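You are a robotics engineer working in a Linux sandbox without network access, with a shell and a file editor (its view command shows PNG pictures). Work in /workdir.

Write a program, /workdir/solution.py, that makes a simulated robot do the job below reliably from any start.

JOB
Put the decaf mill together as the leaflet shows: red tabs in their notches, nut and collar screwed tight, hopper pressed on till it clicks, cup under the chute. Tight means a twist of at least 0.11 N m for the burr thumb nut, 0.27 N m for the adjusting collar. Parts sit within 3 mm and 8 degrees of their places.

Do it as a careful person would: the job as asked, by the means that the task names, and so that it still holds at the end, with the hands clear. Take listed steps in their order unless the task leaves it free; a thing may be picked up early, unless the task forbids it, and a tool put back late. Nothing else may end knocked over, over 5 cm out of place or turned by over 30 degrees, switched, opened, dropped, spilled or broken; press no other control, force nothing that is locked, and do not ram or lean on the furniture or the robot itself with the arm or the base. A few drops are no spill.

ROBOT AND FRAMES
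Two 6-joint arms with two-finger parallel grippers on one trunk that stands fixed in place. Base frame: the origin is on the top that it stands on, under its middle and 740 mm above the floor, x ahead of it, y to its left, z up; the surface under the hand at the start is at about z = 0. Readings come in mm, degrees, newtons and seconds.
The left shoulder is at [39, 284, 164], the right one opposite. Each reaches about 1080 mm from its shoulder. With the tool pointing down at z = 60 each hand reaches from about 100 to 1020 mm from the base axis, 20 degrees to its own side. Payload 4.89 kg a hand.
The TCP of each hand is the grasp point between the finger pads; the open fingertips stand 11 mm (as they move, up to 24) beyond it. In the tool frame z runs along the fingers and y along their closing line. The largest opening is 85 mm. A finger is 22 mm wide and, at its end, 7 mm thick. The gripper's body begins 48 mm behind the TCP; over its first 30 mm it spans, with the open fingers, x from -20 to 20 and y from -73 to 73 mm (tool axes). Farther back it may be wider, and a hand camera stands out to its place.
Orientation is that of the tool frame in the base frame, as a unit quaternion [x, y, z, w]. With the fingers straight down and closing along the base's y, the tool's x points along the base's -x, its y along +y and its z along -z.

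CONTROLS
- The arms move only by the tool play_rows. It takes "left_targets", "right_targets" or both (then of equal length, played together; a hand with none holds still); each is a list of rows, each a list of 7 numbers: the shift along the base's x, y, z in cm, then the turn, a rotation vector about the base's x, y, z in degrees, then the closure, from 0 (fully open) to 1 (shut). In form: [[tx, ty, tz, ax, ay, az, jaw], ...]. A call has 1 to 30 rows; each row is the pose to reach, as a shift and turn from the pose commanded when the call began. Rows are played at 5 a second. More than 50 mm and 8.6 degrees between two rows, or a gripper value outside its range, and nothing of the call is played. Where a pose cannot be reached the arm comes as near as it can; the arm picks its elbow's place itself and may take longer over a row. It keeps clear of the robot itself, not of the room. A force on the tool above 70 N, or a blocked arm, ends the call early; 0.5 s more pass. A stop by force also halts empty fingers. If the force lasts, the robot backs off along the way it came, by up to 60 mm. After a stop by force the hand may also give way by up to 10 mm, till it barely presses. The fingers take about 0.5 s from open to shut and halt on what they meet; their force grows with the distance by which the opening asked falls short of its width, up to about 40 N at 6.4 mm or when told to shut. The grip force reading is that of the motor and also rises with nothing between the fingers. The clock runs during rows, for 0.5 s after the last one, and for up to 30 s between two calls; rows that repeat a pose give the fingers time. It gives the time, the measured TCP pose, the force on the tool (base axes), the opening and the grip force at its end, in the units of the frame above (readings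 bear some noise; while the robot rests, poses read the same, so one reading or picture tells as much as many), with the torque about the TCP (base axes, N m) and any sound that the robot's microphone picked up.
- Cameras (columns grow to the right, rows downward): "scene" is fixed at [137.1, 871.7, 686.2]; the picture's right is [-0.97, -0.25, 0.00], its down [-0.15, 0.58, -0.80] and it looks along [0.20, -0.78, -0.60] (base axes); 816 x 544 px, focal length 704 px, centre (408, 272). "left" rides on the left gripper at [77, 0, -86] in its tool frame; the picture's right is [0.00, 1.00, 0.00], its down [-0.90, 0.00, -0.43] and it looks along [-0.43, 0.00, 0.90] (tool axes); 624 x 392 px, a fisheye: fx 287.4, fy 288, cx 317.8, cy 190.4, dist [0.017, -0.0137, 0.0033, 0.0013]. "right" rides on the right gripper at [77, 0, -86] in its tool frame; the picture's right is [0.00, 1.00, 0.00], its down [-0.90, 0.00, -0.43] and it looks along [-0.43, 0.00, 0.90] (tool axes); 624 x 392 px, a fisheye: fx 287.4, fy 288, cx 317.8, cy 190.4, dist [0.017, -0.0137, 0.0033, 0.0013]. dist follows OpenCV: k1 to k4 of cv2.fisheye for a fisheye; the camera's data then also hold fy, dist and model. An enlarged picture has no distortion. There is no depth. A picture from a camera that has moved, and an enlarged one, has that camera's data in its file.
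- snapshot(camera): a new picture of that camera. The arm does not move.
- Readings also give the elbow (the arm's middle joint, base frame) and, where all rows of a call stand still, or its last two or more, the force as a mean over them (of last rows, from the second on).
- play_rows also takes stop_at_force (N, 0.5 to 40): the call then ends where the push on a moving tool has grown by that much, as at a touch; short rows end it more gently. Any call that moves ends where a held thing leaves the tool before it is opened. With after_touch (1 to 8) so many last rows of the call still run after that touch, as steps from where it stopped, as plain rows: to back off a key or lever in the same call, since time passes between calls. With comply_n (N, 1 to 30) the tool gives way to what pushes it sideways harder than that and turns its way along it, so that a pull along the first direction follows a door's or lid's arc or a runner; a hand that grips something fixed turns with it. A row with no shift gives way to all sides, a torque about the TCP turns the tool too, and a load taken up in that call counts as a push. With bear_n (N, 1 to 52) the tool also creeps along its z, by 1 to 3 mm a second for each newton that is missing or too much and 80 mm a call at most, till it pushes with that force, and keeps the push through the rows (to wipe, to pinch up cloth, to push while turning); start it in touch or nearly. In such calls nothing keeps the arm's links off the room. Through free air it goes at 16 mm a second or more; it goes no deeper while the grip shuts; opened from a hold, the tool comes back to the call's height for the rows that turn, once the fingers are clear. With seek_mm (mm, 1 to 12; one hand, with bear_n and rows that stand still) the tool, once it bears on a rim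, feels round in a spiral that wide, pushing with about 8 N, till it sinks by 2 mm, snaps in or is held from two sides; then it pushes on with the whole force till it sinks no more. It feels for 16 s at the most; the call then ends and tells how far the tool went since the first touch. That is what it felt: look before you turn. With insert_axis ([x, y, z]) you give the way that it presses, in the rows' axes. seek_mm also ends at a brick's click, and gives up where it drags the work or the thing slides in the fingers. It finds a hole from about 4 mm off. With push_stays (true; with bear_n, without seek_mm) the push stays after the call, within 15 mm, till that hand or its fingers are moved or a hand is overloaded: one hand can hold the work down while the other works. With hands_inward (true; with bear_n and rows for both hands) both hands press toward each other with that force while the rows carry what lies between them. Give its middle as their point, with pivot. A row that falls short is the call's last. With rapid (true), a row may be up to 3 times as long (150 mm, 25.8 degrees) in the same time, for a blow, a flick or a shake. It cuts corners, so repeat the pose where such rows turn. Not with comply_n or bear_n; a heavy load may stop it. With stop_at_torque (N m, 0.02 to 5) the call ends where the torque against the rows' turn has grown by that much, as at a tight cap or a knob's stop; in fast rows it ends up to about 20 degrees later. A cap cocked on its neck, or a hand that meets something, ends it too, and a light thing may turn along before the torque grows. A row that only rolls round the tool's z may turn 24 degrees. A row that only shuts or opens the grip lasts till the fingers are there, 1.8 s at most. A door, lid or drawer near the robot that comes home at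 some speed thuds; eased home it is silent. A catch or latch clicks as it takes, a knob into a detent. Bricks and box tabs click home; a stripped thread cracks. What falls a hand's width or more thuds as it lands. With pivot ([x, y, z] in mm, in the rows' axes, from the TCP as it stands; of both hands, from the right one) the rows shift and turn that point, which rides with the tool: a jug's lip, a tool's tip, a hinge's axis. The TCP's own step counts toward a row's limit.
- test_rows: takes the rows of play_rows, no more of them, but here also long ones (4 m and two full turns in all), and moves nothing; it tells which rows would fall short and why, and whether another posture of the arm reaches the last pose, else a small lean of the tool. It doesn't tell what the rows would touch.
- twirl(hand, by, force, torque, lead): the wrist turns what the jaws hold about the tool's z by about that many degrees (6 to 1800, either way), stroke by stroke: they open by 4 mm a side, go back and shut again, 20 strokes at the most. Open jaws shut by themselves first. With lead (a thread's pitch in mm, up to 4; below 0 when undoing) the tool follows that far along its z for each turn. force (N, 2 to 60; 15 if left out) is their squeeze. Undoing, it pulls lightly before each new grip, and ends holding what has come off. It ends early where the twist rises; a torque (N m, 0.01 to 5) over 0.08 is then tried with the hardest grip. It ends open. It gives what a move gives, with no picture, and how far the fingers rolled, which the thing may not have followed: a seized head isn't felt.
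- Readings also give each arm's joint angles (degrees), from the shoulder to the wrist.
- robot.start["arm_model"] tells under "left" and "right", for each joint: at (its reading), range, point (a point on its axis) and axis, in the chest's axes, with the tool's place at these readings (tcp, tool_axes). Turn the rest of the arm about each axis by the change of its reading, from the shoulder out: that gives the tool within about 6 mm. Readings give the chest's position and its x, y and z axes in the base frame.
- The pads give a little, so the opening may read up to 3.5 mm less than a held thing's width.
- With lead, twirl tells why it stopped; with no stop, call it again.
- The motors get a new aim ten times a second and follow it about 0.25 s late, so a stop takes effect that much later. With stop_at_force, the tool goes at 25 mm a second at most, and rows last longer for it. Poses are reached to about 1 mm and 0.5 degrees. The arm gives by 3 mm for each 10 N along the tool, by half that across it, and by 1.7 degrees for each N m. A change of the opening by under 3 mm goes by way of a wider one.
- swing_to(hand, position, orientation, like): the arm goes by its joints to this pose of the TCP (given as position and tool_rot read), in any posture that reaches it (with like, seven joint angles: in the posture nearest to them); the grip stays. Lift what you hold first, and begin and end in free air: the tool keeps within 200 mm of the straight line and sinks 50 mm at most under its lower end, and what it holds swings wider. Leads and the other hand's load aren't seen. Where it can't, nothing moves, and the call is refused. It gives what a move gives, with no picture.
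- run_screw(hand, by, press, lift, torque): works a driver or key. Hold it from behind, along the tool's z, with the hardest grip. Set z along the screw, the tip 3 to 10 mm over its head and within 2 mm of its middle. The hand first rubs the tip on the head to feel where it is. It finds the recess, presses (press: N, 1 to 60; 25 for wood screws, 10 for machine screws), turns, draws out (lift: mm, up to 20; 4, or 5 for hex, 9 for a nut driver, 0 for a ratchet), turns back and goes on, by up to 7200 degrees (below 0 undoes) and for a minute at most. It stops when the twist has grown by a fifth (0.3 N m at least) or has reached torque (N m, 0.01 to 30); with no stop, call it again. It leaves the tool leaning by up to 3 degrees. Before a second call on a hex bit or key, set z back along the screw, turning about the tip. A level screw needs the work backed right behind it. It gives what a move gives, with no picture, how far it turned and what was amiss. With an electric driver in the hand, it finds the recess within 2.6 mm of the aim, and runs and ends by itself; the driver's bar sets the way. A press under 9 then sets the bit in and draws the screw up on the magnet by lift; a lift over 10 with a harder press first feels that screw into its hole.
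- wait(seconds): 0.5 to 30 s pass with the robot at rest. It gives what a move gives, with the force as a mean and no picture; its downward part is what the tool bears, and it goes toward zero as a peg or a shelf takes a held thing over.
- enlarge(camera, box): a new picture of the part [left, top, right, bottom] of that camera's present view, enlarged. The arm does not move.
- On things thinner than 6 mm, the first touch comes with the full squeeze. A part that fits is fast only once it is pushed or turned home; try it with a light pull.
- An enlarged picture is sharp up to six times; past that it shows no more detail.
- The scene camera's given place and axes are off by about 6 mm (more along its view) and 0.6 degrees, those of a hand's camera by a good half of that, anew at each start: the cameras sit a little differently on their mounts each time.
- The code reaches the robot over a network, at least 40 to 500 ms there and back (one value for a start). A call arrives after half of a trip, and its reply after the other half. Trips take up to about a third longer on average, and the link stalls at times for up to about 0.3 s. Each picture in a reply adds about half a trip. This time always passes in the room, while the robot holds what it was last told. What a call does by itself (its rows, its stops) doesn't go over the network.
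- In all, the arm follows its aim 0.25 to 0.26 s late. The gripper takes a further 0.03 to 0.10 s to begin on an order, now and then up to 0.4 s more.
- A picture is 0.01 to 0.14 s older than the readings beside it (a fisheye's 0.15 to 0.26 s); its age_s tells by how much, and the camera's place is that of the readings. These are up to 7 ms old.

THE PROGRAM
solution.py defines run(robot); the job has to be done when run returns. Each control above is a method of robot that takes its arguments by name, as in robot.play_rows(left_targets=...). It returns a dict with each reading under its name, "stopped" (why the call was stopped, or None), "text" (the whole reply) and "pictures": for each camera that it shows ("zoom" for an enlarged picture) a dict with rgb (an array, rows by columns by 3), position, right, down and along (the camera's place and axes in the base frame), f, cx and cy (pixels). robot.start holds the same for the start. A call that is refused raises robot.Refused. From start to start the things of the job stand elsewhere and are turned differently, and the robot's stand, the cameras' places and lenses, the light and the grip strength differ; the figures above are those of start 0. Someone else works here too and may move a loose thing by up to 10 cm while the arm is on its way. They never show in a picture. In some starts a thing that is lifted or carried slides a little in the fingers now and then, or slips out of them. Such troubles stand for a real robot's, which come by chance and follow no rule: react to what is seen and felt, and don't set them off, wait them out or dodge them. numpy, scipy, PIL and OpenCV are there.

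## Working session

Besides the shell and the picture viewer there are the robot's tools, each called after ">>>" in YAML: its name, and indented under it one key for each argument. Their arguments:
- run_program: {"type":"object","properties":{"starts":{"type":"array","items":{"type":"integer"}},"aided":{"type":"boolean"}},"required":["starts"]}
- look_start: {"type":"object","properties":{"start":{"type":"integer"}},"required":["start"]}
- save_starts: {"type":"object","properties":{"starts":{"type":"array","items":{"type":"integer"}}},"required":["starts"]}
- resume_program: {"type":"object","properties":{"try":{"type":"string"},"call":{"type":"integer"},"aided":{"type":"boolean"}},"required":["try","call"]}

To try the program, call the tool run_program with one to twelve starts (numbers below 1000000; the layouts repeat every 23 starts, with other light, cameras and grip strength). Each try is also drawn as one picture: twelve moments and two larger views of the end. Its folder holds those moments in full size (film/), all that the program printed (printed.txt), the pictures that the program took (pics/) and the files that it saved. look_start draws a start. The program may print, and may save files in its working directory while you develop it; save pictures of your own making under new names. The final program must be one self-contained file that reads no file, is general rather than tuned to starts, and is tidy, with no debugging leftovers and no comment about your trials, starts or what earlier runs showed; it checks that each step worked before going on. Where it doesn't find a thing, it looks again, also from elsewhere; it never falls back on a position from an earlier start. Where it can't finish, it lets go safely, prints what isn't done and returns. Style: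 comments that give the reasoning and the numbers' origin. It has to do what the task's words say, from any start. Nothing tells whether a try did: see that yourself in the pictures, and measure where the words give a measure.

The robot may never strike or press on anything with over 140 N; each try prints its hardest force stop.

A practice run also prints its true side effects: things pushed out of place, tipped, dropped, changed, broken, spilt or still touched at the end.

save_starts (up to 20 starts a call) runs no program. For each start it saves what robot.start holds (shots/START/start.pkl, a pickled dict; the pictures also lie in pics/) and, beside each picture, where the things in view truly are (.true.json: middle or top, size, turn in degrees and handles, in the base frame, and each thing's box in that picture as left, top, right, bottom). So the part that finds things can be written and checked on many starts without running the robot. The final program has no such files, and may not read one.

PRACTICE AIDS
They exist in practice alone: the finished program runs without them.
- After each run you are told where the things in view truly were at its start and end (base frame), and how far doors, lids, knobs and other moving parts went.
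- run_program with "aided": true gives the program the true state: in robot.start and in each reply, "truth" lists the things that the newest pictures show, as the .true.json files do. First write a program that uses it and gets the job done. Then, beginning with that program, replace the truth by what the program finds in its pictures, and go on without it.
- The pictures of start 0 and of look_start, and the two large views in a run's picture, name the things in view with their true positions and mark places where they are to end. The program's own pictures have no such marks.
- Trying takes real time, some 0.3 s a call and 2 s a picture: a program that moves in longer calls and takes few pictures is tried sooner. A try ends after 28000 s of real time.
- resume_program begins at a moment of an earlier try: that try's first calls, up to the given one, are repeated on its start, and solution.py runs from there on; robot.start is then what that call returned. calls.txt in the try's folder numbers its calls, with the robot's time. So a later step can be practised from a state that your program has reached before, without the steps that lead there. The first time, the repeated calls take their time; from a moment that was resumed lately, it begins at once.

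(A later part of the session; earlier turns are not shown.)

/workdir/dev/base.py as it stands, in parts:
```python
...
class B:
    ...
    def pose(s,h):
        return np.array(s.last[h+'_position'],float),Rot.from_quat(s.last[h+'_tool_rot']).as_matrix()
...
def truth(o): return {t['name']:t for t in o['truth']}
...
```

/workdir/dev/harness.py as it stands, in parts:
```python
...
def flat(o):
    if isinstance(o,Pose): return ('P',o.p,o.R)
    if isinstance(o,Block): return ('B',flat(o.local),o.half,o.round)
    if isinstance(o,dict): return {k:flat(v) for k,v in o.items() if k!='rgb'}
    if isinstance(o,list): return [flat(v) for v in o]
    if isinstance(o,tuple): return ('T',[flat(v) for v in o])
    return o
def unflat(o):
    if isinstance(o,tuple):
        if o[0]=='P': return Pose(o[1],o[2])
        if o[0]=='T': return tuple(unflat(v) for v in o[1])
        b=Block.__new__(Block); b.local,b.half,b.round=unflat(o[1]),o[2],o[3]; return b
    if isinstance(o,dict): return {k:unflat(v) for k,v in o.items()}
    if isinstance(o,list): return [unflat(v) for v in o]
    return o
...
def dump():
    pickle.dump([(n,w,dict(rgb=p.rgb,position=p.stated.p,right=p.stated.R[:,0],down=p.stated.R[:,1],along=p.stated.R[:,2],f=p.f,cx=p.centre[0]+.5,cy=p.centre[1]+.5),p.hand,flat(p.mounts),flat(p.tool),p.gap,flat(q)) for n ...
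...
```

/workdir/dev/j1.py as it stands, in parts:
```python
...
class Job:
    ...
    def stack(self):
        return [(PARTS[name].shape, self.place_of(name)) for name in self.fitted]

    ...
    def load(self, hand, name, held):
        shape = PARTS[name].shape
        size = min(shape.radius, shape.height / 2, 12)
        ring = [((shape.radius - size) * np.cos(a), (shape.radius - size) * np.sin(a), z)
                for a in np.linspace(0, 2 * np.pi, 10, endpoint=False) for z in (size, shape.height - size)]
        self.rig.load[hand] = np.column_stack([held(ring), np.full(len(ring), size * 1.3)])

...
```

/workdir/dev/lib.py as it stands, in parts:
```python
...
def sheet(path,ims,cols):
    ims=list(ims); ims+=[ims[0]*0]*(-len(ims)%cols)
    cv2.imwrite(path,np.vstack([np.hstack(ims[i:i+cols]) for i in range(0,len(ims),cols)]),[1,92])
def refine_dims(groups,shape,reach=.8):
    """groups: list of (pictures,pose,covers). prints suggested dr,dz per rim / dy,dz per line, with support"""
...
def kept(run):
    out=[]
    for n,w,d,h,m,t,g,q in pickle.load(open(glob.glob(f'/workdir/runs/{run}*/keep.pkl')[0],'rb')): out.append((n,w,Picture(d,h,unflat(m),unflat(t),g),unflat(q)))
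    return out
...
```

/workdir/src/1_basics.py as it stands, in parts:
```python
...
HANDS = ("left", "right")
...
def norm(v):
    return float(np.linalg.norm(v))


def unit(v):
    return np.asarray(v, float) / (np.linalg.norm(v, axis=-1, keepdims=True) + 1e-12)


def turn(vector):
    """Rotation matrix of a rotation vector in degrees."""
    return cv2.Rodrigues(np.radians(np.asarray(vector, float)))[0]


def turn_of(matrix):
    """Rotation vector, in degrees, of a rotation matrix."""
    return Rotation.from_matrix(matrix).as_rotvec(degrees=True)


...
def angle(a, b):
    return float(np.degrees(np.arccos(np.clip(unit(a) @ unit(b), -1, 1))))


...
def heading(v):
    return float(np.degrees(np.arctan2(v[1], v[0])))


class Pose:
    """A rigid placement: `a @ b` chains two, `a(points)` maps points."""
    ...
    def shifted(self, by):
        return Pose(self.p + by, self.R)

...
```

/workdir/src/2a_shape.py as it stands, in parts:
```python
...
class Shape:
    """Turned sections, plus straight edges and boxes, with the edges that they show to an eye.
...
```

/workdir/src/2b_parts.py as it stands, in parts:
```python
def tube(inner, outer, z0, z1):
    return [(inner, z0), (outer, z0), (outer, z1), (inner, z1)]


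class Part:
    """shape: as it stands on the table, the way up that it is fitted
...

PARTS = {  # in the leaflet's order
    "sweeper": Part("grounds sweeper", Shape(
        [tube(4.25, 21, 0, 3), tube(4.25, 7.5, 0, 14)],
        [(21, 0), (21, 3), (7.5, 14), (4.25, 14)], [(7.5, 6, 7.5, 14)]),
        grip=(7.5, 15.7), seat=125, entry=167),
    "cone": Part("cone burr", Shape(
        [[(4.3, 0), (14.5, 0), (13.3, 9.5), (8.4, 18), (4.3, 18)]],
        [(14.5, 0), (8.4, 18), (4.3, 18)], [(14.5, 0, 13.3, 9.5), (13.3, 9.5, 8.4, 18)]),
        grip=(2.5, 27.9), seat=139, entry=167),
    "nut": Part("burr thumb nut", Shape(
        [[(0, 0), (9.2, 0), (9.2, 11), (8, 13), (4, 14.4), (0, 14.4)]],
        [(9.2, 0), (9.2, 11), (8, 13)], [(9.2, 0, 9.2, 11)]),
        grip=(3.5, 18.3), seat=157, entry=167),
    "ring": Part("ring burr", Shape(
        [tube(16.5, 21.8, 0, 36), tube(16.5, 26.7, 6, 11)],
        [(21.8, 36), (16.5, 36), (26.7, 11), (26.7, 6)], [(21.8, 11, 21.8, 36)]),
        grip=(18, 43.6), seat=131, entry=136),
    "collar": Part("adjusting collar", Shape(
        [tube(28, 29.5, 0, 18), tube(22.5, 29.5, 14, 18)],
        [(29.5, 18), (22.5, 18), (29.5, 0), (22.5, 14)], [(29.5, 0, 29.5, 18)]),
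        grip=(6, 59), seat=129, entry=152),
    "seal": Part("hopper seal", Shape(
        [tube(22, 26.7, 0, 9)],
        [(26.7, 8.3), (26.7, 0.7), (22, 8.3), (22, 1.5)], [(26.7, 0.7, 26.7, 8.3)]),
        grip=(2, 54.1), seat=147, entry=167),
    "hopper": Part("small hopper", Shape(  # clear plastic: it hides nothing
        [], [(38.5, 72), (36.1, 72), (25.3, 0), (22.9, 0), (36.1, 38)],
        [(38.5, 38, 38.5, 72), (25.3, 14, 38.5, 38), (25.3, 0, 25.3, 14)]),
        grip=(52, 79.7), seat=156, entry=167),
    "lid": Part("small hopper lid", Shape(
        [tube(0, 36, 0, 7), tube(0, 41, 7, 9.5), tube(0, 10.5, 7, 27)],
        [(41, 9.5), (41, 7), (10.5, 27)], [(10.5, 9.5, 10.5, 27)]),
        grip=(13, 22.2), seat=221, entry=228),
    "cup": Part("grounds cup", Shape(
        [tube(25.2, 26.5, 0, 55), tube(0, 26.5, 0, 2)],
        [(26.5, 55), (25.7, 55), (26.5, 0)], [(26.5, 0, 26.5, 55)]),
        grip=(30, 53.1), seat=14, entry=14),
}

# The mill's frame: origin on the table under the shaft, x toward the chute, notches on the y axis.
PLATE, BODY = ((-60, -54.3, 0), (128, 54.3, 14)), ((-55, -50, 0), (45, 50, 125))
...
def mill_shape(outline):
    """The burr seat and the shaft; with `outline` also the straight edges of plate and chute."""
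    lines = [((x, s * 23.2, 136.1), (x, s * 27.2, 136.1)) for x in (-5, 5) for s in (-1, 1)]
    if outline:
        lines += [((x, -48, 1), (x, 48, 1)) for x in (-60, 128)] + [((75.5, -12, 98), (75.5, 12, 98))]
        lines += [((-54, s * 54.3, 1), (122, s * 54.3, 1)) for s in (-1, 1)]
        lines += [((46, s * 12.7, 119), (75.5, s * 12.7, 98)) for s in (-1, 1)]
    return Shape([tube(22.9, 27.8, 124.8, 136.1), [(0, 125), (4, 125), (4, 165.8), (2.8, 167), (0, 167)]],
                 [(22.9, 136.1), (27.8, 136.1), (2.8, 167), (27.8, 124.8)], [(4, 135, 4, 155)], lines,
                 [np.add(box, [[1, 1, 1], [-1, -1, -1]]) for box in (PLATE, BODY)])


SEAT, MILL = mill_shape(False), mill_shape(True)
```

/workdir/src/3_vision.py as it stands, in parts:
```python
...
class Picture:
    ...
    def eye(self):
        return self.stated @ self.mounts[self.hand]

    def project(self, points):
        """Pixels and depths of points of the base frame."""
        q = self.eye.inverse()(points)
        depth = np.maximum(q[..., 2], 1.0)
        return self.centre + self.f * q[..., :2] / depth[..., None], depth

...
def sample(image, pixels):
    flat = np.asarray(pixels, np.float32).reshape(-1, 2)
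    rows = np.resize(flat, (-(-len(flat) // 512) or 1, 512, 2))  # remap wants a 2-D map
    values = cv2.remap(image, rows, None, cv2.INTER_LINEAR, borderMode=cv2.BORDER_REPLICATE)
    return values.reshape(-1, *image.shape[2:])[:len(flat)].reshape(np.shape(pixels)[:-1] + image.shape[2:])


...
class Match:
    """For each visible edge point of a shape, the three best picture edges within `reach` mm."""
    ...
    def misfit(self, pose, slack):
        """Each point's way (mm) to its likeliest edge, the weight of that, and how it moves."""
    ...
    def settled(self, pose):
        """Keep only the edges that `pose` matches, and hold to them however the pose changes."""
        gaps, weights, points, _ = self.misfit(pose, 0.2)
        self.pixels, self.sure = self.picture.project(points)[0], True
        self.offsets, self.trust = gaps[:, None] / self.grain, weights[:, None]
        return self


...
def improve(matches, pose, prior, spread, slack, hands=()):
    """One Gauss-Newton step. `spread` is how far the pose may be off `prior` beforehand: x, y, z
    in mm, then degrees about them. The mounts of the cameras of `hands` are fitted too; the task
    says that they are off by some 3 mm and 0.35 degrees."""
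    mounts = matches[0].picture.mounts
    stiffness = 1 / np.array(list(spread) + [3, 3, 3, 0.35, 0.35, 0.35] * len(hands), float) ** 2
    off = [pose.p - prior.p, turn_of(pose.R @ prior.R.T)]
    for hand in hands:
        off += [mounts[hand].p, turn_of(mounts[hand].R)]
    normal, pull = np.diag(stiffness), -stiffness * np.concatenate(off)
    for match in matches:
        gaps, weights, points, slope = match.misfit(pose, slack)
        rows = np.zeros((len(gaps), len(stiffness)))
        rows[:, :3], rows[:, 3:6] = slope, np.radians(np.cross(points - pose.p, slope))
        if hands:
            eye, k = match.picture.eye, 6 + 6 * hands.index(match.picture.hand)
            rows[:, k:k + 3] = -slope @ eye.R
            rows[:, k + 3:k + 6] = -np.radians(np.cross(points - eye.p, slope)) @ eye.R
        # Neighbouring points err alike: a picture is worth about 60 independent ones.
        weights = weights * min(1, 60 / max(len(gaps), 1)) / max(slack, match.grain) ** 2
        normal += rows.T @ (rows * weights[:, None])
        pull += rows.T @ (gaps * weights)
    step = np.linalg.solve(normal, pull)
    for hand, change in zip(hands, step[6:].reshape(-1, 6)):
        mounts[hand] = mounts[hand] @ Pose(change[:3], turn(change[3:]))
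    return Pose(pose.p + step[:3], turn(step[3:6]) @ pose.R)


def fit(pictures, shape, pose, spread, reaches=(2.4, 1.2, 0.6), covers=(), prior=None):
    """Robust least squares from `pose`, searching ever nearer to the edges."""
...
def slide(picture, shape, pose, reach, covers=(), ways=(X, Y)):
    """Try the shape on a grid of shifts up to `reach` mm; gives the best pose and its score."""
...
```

```bash
cd /workdir && sed -i 's/\[3, 3, 3, 0.35, 0.35, 0.35\] \* len(hands)/[2.5, 2.5, 6, 0.35, 0.35, 0.35] * len(hands)/; s/says that they are off by some 3 mm and 0.35 degrees\./says that they are off by some 3 mm, more along the view, and 0.35 degrees./' src/3_vision.py && cat > dev/c2.py <<'E'
exec(open('/workdir/dev/lib.py').read())
out={}
for s in (0,4,5,6,10,12,17,22):
    K=kept(f'020_start{s}'); T=pickle.load(open(f'runs/020_start{s}/truth.pkl','rb')); m=T['mill']
    mill=Pose([*m['centre'][:2],0],turn((m['yaw']-90)*Z))@Pose([-34,0,0]); mounts={h:Pose() for h in HANDS}
    for h in HANDS:
        fits=[]
        for n,w,p,q in K:
            if w=='calib' and p.hand==h:
                p.mounts=mounts; ray=unit(mill(140*Z)-p.eye.p); F=[]
                for d in range(-15,16,5):
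                    r=slide(p,SEAT,mill.shifted(d*ray),10,ways=p.eye.R.T[:2])[0]
                    F.append(fit([p],SEAT,r,[5,5,5,.01,.01,.01],(1.5,1,.6)))
                fits.append(max(F,key=lambda f:f.support))
        ms=[m.settled(f.pose) for f in fits for m in f.matches]; pose=mill
        for _ in range(4): pose=improve(ms,pose,mill,[10,10,.5,.01,.01,.01],.2,[h])
        f=fit([m.picture for m in ms],SEAT,pose,[2,2,1,.01,.01,3],(1,.6))
        print(s,h[0],round(f.support,2),f.pose.p,round(heading(f.pose.R[:,0]),1),mounts[h].p,turn_of(mounts[h].R),[round(float(norm(fit([m.picture],SEAT,f.pose,[2,2,.01,.01,.01,.01],(.6,)).pose.p-f.pose.p)),2) for m in ms])
    out[s]=flat(dict(mounts=mounts,mill=f.pose))
pickle.dump(out,open('dev/mounts020.pkl','wb'))
E
python3 dev/c2.py; cat >> dev/lib.py <<'E'
def data020(s):
    K=kept(f'020_start{s}'); T=pickle.load(open(f'/workdir/runs/020_start{s}/truth.pkl','rb')); c=unflat(pickle.load(open('/workdir/dev/mounts020.pkl','rb'))[s])
    for k in K: k[2].mounts=c['mounts']
    return K,T,c['mill']
S020=(0,4,5,6,10,12,17,22)
E
cat > dev/c3.py <<'E'
exec(open('/workdir/dev/lib.py').read())
D={s:data020(s) for s in S020}
for name,part in PARTS.items():
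    G=[];zs=[]
    for s,(K,T,mill) in D.items():
        t=T[name]; pics=[p for n,w,p,q in K if n==name]
        if t['tilt']>1 or len(pics)<2: continue
        q=Pose([*t['centre'][:2],t['foot_top_z'][0]]); q=slide(pics[0],part.shape,q,3)[0]
        f=fit(pics,part.shape,q,[3,3,.01,.01,.01,.01]); G.append((pics,f.pose,()))
        g=fit(pics,part.shape,f.pose,[3,3,3,4,4,.01],(1.2,.6)); zs.append(f'{g.pose.p[2]-f.pose.p[2]:.1f}/{angle(g.pose.axis,Z):.1f}/{f.support:.2f}')
    print('==',name,*zs); refine_dims(G,part.shape,.9)
E
python3 dev/c3.py
```

```text
0 l 0.67 [358.44   2.6    1.06] 177.9 [-0.92  3.69 -4.84] [ 0.02  0.4  -0.17] [0.04, 0.11, 0.13, 0.04, 0.14]
0 r 0.62 [359.27   2.53  -0.86] 177.8 [ 2.24 -0.69 -0.92] [-0.05 -0.29  0.37] [0.1, 0.04, 0.16, 0.25, 0.08]
4 l 0.6 [497.61 -13.83   0.29] 7.2 [ 1.3  -2.33 -2.24] [-0.27  0.26 -0.34] [0.19, 0.1, 0.12, 0.18, 0.18]
4 r 0.64 [497.86 -14.96   0.71] 7.0 [-2.9   3.69  7.46] [ 0.01 -0.04 -0.07] [0.1, 0.13, 0.18, 0.25, 0.27]
5 l 0.66 [374.23  10.38  -0.42] -179.8 [-0.52  2.35  0.91] [-0.08  0.24 -0.03] [0.01, 0.06, 0.04, 0.03, 0.13]
5 r 0.66 [374.86   9.72   0.67] -179.9 [-1.71  0.83  0.9 ] [-0.34 -0.2   0.29] [0.04, 0.18, 0.15, 0.05, 0.17]
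6 l 0.5 [240.2    3.31  -0.53] 170.9 [-1.62 -2.86 -0.63] [-0.27  0.34 -0.13] [0.12, 0.33, 0.34, 0.19, 0.19]
6 r 0.69 [240.25   4.68   0.44] 170.3 [1.57 3.02 6.03] [0.1  0.16 0.1 ] [0.03, 0.04, 0.12, 0.12, 0.02]
10 l 0.68 [374.   -20.49   0.15] -176.4 [-0.13  1.92 -1.84] [ 0.08  0.33 -0.05] [0.02, 0.09, 0.08, 0.06, 0.09]
10 r 0.65 [373.99 -19.71   0.21] -177.1 [ 1.4  -2.91 -3.09] [ 0.17 -0.29  0.04] [0.1, 0.07, 0.32, 0.15, 0.11]
12 l 0.64 [240.68  -7.44   1.29] 7.8 [-1.39  3.21 -2.94] [ 0.11  0.73 -0.42] [0.12, 0.09, 0.12, 0.1, 0.29]
12 r 0.69 [239.19  -6.69   0.48] 6.9 [-2.06  2.35  1.94] [ 0.02 -0.28  0.26] [0.04, 0.11, 0.05, 0.14, 0.1]
17 l 0.66 [320.36  -4.68   0.67] 169.7 [-0.52 -1.75  3.8 ] [ 0.34  0.56 -0.26] [0.06, 0.13, 0.09, 0.02, 0.17]
17 r 0.67 [321.12  -6.02   1.23] 169.4 [-0.77 -1.13  1.22] [-0.04 -0.03 -0.05] [0.07, 0.06, 0.09, 0.05, 0.07]
22 l 0.59 [379.85  47.65  -0.65] -179.0 [-0.91  3.57 10.89] [ 0.61 -0.02 -0.36] [0.11, 0.16, 0.08, 0.06, 0.27]
22 r 0.63 [380.79  47.07   0.28] 179.9 [-1.32  1.33  7.46] [ 0.23 -0.42  0.17] [0.11, 0.06, 0.22, 0.17, 0.14]bash:  2816 Killed                     python3 dev/c3.py
```

```bash
cd /workdir && free -m | head -2; cat > dev/c3.py <<'E'
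exec(open('/workdir/dev/lib.py').read())
D={s:data020(s) for s in S020}
for name,part in PARTS.items():
    if len(sys.argv)>1 and name not in sys.argv: continue
    G=[];zs=[]
    for s,(K,T,mill) in D.items():
        t=T[name]; pics=[p for n,w,p,q in K if n==name]
        if t['tilt']>1 or len(pics)<2: continue
        q=Pose([*t['centre'][:2],t['foot_top_z'][0]]); q=slide(pics[0],part.shape,q,3)[0]
        f=fit(pics,part.shape,q,[3,3,.01,.01,.01,.01]); G.append((pics,f.pose,()))
        g=fit(pics,part.shape,f.pose,[3,3,3,4,4,.01],(1.2,.6)); zs.append(f'{g.pose.p[2]-f.pose.p[2]:.1f}/{angle(g.pose.axis,Z):.1f}/{f.support:.2f}')
        for p in pics: p._slopes={}
    print('==',name,*zs); refine_dims(G,part.shape,.9)
    for g in G:
        for p in g[0]: p._slopes={}
E
python3 dev/c3.py
```

```text
               total        used        free      shared  buff/cache   available
Mem:            3987         229        3863          13          36        3757
== sweeper 0.6/0.2/0.42 -0.1/0.1/0.45 0.4/0.3/0.50 0.3/1.1/0.49 2.0/0.9/0.44 -0.5/0.3/0.48
0 (21, 0) n 667 sup 0.54 d [0.36 1.11]
1 (21, 3) n 1188 sup 0.34 d [ 0.33 -0.26]
2 (7.5, 14) n 702 sup 0.37 d [ 0.29 -0.18]
3 (4.25, 14) n 576 sup 0.71 d [ 0.09 -0.14]
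4 (7.5, 6, 7.5, 14) n 144 sup 0.30 d [ 0.34 -0.  ]
== cone -0.6/0.2/0.49 -1.4/0.7/0.31 0.7/0.8/0.41
0 (14.5, 0) n 291 sup 0.35 d [ 0.15 -0.18]
1 (8.4, 18) n 360 sup 0.34 d [ 0.16 -0.03]
2 (4.3, 18) n 288 sup 0.54 d [0.04 0.02]
3 (14.5, 0, 13.3, 9.5) n 72 sup 0.23 d [0.2  0.03]
== nut 0.5/0.2/0.65 0.2/1.0/0.66 -0.7/1.4/0.58 0.4/0.4/0.62 -0.2/0.8/0.69 0.7/2.3/0.57 -0.4/1.9/0.62
0 (9.2, 0) n 484 sup 0.58 d [0.05 0.04]
1 (9.2, 11) n 882 sup 0.58 d [-0.08 -0.08]
2 (8, 13) n 840 sup 0.63 d [-0.03  0.14]
3 (9.2, 0, 9.2, 11) n 210 sup 0.62 d [ 0.06 -0.  ]
== ring -0.2/1.3/0.38 -0.5/0.7/0.39 -1.0/0.3/0.32 -0.4/1.8/0.37 0.3/0.9/0.49 -0.1/0.8/0.42
0 (21.8, 36) n 1206 sup 0.44 d [ 0.06 -0.25]
1 (16.5, 36) n 1026 sup 0.40 d [ 0.07 -0.03]
2 (26.7, 11) n 876 sup 0.24 d [0.34 0.02]
3 (26.7, 6) n 643 sup 0.43 d [0.24 1.03]
4 (21.8, 11, 21.8, 36) n 432 sup 0.42 d [0.15 0.  ]
== collar 0.6/1.5/0.46 0.2/1.1/0.57 -0.5/2.9/0.44 0.2/1.3/0.54 1.7/2.3/0.40 1.7/2.2/0.38 0.8/0.9/0.48
0 (29.5, 18) n 1660 sup 0.49 d [ 0.16 -0.15]
1 (22.5, 18) n 1380 sup 0.35 d [ 0.2  -0.15]
2 (29.5, 0) n 733 sup 0.53 d [0.11 0.33]
3 (22.5, 14) n 923 sup 0.43 d [ 0.26 -0.1 ]
4 (29.5, 0, 29.5, 18) n 360 sup 0.56 d [ 0.1 -0. ]
== seal -0.0/0.4/0.47 0.2/0.9/0.47 -0.5/1.8/0.35 1.2/2.9/0.41 0.6/0.7/0.42
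0 (26.7, 8.3) n 1155 sup 0.42 d [ 0.1  -0.19]
1 (26.7, 0.7) n 520 sup 0.33 d [0.05 0.17]
2 (22, 8.3) n 1020 sup 0.38 d [0.05 0.12]
3 (22, 1.5) n 614 sup 0.49 d [ 0.08 -0.07]
4 (26.7, 0.7, 26.7, 8.3) n 90 sup 0.47 d [0.09 0.  ]
== hopper 0.1/0.2/0.23 0.4/0.4/0.22 -0.7/0.1/0.19 0.4/0.9/0.19 -0.1/1.0/0.20
0 (38.5, 72) n 1515 sup 0.27 d [-0.01 -0.02]
1 (36.1, 72) n 1440 sup 0.19 d [0.06 0.01]
2 (25.3, 0) n 1110 sup 0.16 d [-0.02 -0.37]
3 (22.9, 0) n 1035 sup 0.19 d [-0.02  0.14]
4 (36.1, 38) n 1440 sup 0.15 d [0.03 0.02]
5 (38.5, 38, 38.5, 72) n 510 sup 0.35 d [-0.04  0.  ]
7 (25.3, 0, 25.3, 14) n 210 sup 0.09 d [-0.1  0. ]
== lid -1.9/0.4/0.39 -0.2/0.5/0.60 -0.3/0.1/0.61 -0.3/0.6/0.49 -1.1/0.9/0.46
0 (41, 9.5) n 1590 sup 0.62 d [-0.04 -0.28]
1 (41, 7) n 764 sup 0.54 d [-0.02  0.68]
2 (10.5, 27) n 675 sup 0.28 d [ 0.26 -0.87]
3 (10.5, 9.5, 10.5, 27) n 240 sup 0.23 d [0.38 0.  ]
== cup -1.1/0.9/0.44 0.5/0.1/0.48 1.3/0.4/0.49 0.5/0.3/0.52 0.3/0.2/0.55 0.7/0.8/0.52 0.3/0.5/0.53
0 (26.5, 55) n 1540 sup 0.50 d [-0.05  0.14]
1 (25.7, 55) n 1500 sup 0.55 d [0.1  0.06]
2 (26.5, 0) n 699 sup 0.54 d [0.3  1.57]
3 (26.5, 0, 26.5, 55) n 960 sup 0.30 d [ 0.24 -0.  ]
```

```bash
cd /workdir && cat > dev/c3.py <<'E'
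exec(open('/workdir/dev/lib.py').read())
D={s:data020(s) for s in S020}
EXTRA={'sweeper':[], 'ring':[(21.8,11)], 'lid':[(10.5,9.5)], 'cup':[(24.9,2)], 'hopper':[(22.9,14),(25.3,14)],'collar':[(29.5,13)],'seal':[]}
for name,part in PARTS.items():
    if len(sys.argv)>1 and name not in sys.argv: continue
    G=[]; S=part.shape; rims=[list(r) for r in S.rims+EXTRA.get(name,[])]; walls=[list(w) for w in S.walls]
    for s,(K,T,mill) in D.items():
        t=T[name]; pics=[p for n,w,p,q in K if n==name]
        if t['tilt']>1 or len(pics)<2: continue
        q=Pose([*t['centre'][:2],t['foot_top_z'][0]]); G.append([pics,slide(pics[0],S,q,3)[0]])
    for it,reach in enumerate((1.2,1,.8,.6,.6)):
        S=Shape(part.shape.sections,[tuple(r) for r in rims],walls); data={}
        for g in G:
            g[1]=fit(g[0],S,g[1],[3,3,.01,.01,.01,.01],(2.4,1.2,.6) if it==0 else (.6,)).pose
            for p in g[0]:
                m=Match(p,S,g[1],reach); e,w,pts,sl=m.misfit(g[1],reach*.5); w2=m.misfit(g[1],.25)[1]; rad=unit(m.local*[1,1,0]); p._slopes={}
                for n in np.unique(m.numbers):
                    k=m.numbers==n; data.setdefault(n,[]).append((np.column_stack([np.sum(sl[k]*rad[k],1),sl[k,2]]),e[k],w[k],w2[k]))
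        sup={}
        for n in data:
            J,e,w,w2=(np.concatenate(x) for x in zip(*data[n])); d=np.linalg.solve(J.T@(J*w[:,None])+np.eye(2)*2,J.T@(e*w))*1.3; sup[n]=round(float(w2.mean()),2)
            if n<len(rims): rims[n]=[rims[n][0]+d[0],rims[n][1]+d[1]]
            else: k=walls[n-len(rims)]; k[0]+=d[0]; k[2]+=d[0]
    print(name,[tuple(np.round(r,2).tolist())+(sup.get(i),) for i,r in enumerate(rims+walls)],flush=True)
E
(python3 dev/c3.py sweeper cone nut ring & python3 dev/c3.py collar seal hopper lid cup; wait)
```

```text
sweeper [(21.56, 2.31, 0.77), (21.57, 2.3, 0.77), (7.98, 13.41, 0.71), (4.36, 13.75, 0.82), (8.01, 6.0, 8.01, 14.0, 0.76)]
collar [(29.86, 17.45, 0.61), (23.05, 17.53, 0.63), (29.91, 1.36, 0.59), (22.98, 13.71, 0.66), (29.93, 17.17, 0.6), (29.84, 0.0, 29.84, 18.0, 0.67)]
cone [(15.17, 0.4, 0.46), (8.68, 18.01, 0.42), (4.35, 17.97, 0.56), (15.23, 0.0, 14.03, 9.5, 0.41), (13.3, 9.5, 8.4, 18.0, None)]
seal [(26.96, 7.95, 0.49), (26.92, 0.31, 0.37), (22.2, 8.51, 0.42), (22.54, 0.7, 0.55), (26.92, 0.7, 26.92, 8.3, 0.57)]
nut [(9.42, 0.25, 0.63), (8.95, 10.91, 0.68), (7.93, 13.26, 0.67), (9.4, 0.0, 9.4, 11.0, 0.71)]
hopper [(38.45, 72.14, 0.25), (36.4, 71.78, 0.23), (25.26, -1.3, 0.19), (22.82, 0.31, 0.21), (36.51, 37.9, 0.17), (22.86, 13.58, 0.21), (24.55, 13.91, 0.18), (38.34, 38.0, 38.34, 72.0, 0.36), (25.3, 14.0, 38.5, 38.0, None), (24.47, 0.0, 24.47, 14.0, 0.17)]
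ring [(22.3, 34.64, 0.58), (16.9, 35.61, 0.56), (27.46, 10.64, 0.74), (27.44, 10.51, 0.73), (22.48, 13.41, 0.64), (22.43, 11.0, 22.43, 36.0, 0.8)]
lid [(40.97, 9.09, 0.68), (40.97, 9.08, 0.67), (11.0, 25.36, 0.59), (11.1, 11.08, 0.46), (11.0, 9.5, 11.0, 27.0, 0.71)]
cup [(26.27, 55.71, 0.58), (25.9, 54.99, 0.64), (27.05, 2.98, 0.64), (25.17, 1.58, 0.42), (26.99, 0.0, 26.99, 55.0, 0.69)]
```

```bash
cd /workdir && python3 - <<'E'
s=open('src/2b_parts.py').read()
a=s.index("PARTS = {"); b=s.index("# The mill's frame")
s=s[:a]+'''PARTS = {  # in the leaflet's order
    "sweeper": Part("grounds sweeper", Shape(
        [tube(4.3, 21.5, 0, 2.6), tube(4.3, 8, 0, 13.7)],
        [(21.5, 0.2), (21.5, 2.4), (8, 13.5), (4.35, 13.7), (5.5, 0)], [(8, 6, 8, 13.5)]),
        grip=(7.5, 15.7), seat=125, entry=167),
    "cone": Part("cone burr", Shape(
        [[(4.3, 0), (15, 0), (14, 9.5), (8.7, 18), (4.3, 18)]],
        [(15.1, 0.3), (8.7, 18), (4.35, 18), (4.35, 0)], [(15.1, 0, 14, 9.5), (14, 9.5, 8.7, 18)]),
        grip=(3, 28), seat=139, entry=167),
    "nut": Part("burr thumb nut", Shape(
        [[(4.2, 0), (9.4, 0), (9.4, 11), (8, 13.2), (4, 14.4), (0, 14.6), (0, 11), (4.2, 11)]],
        [(9.4, 0.1), (9.1, 10.9), (7.9, 13.2), (4.3, 0)], [(9.4, 0, 9.4, 11)]),
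        grip=(3.5, 18.4), seat=157, entry=167),
    "ring": Part("ring burr", Shape(
        [tube(17, 22.4, 0, 35.6), tube(17, 27.4, 5.6, 10.7)],
        [(22.3, 35.2), (16.9, 35.6), (27.4, 10.6), (27.4, 5.8), (22.3, 0.4), (16.9, 0)], [(22.4, 11, 22.4, 35)]),
        grip=(18, 43.6), seat=131, entry=136),
    "collar": Part("adjusting collar", Shape(
        [tube(28.3, 29.9, 0, 17.6), tube(23, 29.9, 13.7, 17.6)],
        [(29.9, 17.4), (23, 17.5), (29.9, 0.3), (23, 13.7), (28.3, 0)], [(29.9, 0, 29.9, 17.4)]),
        grip=(6, 59.4), seat=129, entry=152),
    "seal": Part("hopper seal", Shape(
        [tube(22.3, 26.9, 0, 8.6)],
        [(26.9, 8), (26.9, 0.5), (22.3, 8.5), (22.5, 0.6)], [(26.9, 0.5, 26.9, 8)]),
        grip=(2.5, 53.5), seat=147, entry=167),
    "hopper": Part("small hopper", Shape(  # clear plastic: it hides nothing
        [], [(38.4, 72), (36.4, 71.8), (24.6, 0), (22.8, 0.2), (36.5, 38), (22.8, 13.7)],
        [(38.4, 38, 38.4, 72), (24.6, 14, 38.4, 38), (24.6, 0, 24.6, 14)]),
        grip=(50, 79), seat=156, entry=167),
    "lid": Part("small hopper lid", Shape(
        [tube(0, 36, 0, 7), tube(0, 41, 6.7, 9.2), tube(0, 11, 7, 26.5)],
        [(41, 9.1), (41, 6.8), (11, 25.6), (36, 0.5)], [(11, 9.5, 11, 25.6)]),
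        grip=(13, 22.4), seat=221, entry=228),
    "cup": Part("grounds cup", Shape(
        [tube(25.6, 27, 0, 55), tube(0, 27, 0, 1.6)],
        [(26.8, 55), (25.8, 55), (27, 1.5), (25.2, 1.8)], [(27, 1.5, 27, 55)]),
        grip=(30, 53.2), seat=14, entry=14),
}

'''+s[b:]
s=s.replace("22.9, 27.8, 124.8","23, 28, 124.8").replace("[(22.9, 136.1), (27.8, 136.1), (2.8, 167), (27.8, 124.8)]","[(23, 136.1), (27.95, 136.1), (2.85, 167), (28, 124.8)]")
open('src/2b_parts.py','w').write(s)
E
python3 dev/c2.py | cut -c1-100; cat > dev/s1.py <<'E'
exec(open('/workdir/dev/lib.py').read())
ims=[]
for s in (0,4,6,22):
    K,T,mill=data020(s); acc=np.zeros((800,1060,3)); wt=np.zeros((800,1060))+1e-6
    x,y=np.meshgrid(760-np.arange(800),530-np.arange(1060),indexing='ij'); P=np.stack([x,y,0*x+4],-1).astype(float)
    for n,w,p,q in K:
        if n=='survey':
            u,d=p.project(P); ok=np.all((u>0)&(u<624),-1); k=ok*np.exp(-np.hypot(x-p.eye.p[0],y-p.eye.p[1])/20)
            acc+=sample(p.rgb,u)*k[...,None]*1e9; wt+=k*1e9
    ims.append(cv2.resize((acc/wt[...,None])[...,::-1].astype(np.uint8),None,fx=.85,fy=.85,interpolation=cv2.INTER_AREA))
sheet('view/a.jpg',ims,2)
E
python3 dev/s1.py
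```

```text
0 l 0.68 [358.43   2.6    1.02] 178.0 [-0.96  3.76 -5.85] [ 0.04  0.41 -0.15] [0.04, 0.12, 0.12, 0.0
0 r 0.59 [359.31   2.49  -0.36] 177.8 [ 2.24 -0.09 -2.96] [ 0.06 -0.28  0.41] [0.22, 0.02, 0.23, 0.1
4 l 0.61 [497.62 -13.82   0.24] 7.2 [ 1.26 -2.36 -3.36] [-0.28  0.27 -0.34] [0.19, 0.12, 0.15, 0.19,
4 r 0.65 [497.86 -14.97   0.66] 6.9 [-2.96  3.54  6.44] [-0.03 -0.03 -0.09] [0.08, 0.12, 0.15, 0.24,
5 l 0.65 [374.28  10.36   0.2 ] -179.8 [-0.52  3.07 -0.92] [ 0.06  0.24 -0.07] [0.07, 0.09, 0.08, 0.
5 r 0.67 [374.85   9.72   0.59] -179.9 [-1.75  0.79 -0.12] [-0.35 -0.19  0.27] [0.05, 0.21, 0.13, 0.
6 l 0.51 [240.19   3.32  -0.64] 171.0 [-1.59 -3.03 -1.67] [-0.3   0.33 -0.14] [0.12, 0.31, 0.32, 0.2
6 r 0.69 [240.25   4.68   0.42] 170.3 [1.59 2.98 4.99] [0.09 0.16 0.08] [0.04, 0.04, 0.14, 0.14, 0.0
10 l 0.67 [374.06 -20.52   0.85] -176.4 [-0.1   2.68 -3.88] [ 0.23  0.32 -0.02] [0.05, 0.16, 0.09, 0
10 r 0.66 [373.98 -19.71   0.3 ] -177.1 [ 1.42 -2.38 -4.17] [ 0.3 -0.3 -0. ] [0.11, 0.04, 0.34, 0.16
12 l 0.65 [240.67  -7.44   1.19] 7.8 [-1.36  3.05 -3.97] [ 0.07  0.73 -0.44] [0.11, 0.08, 0.15, 0.09
12 r 0.69 [239.19  -6.69   0.44] 6.9 [-2.06  2.3   0.89] [ 0.   -0.28  0.25] [0.04, 0.1, 0.05, 0.13,
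17 l 0.64 [320.4   -4.7    1.22] 169.7 [-0.52 -0.98  1.84] [ 0.49  0.56 -0.25] [0.1, 0.08, 0.11, 0.0
17 r 0.68 [321.1   -6.01   1.33] 169.3 [-0.8  -0.47  0.15] [ 0.13 -0.02 -0.04] [0.07, 0.14, 0.08, 0.
22 l 0.59 [379.84  47.65  -0.75] -179.0 [-0.98  3.59  9.9 ] [ 0.62 -0.   -0.38] [0.1, 0.16, 0.06, 0.
22 r 0.63 [380.83  47.08   0.76] 180.0 [-1.32  1.86  5.79] [ 0.34 -0.42  0.17] [0.12, 0.09, 0.27, 0.
```

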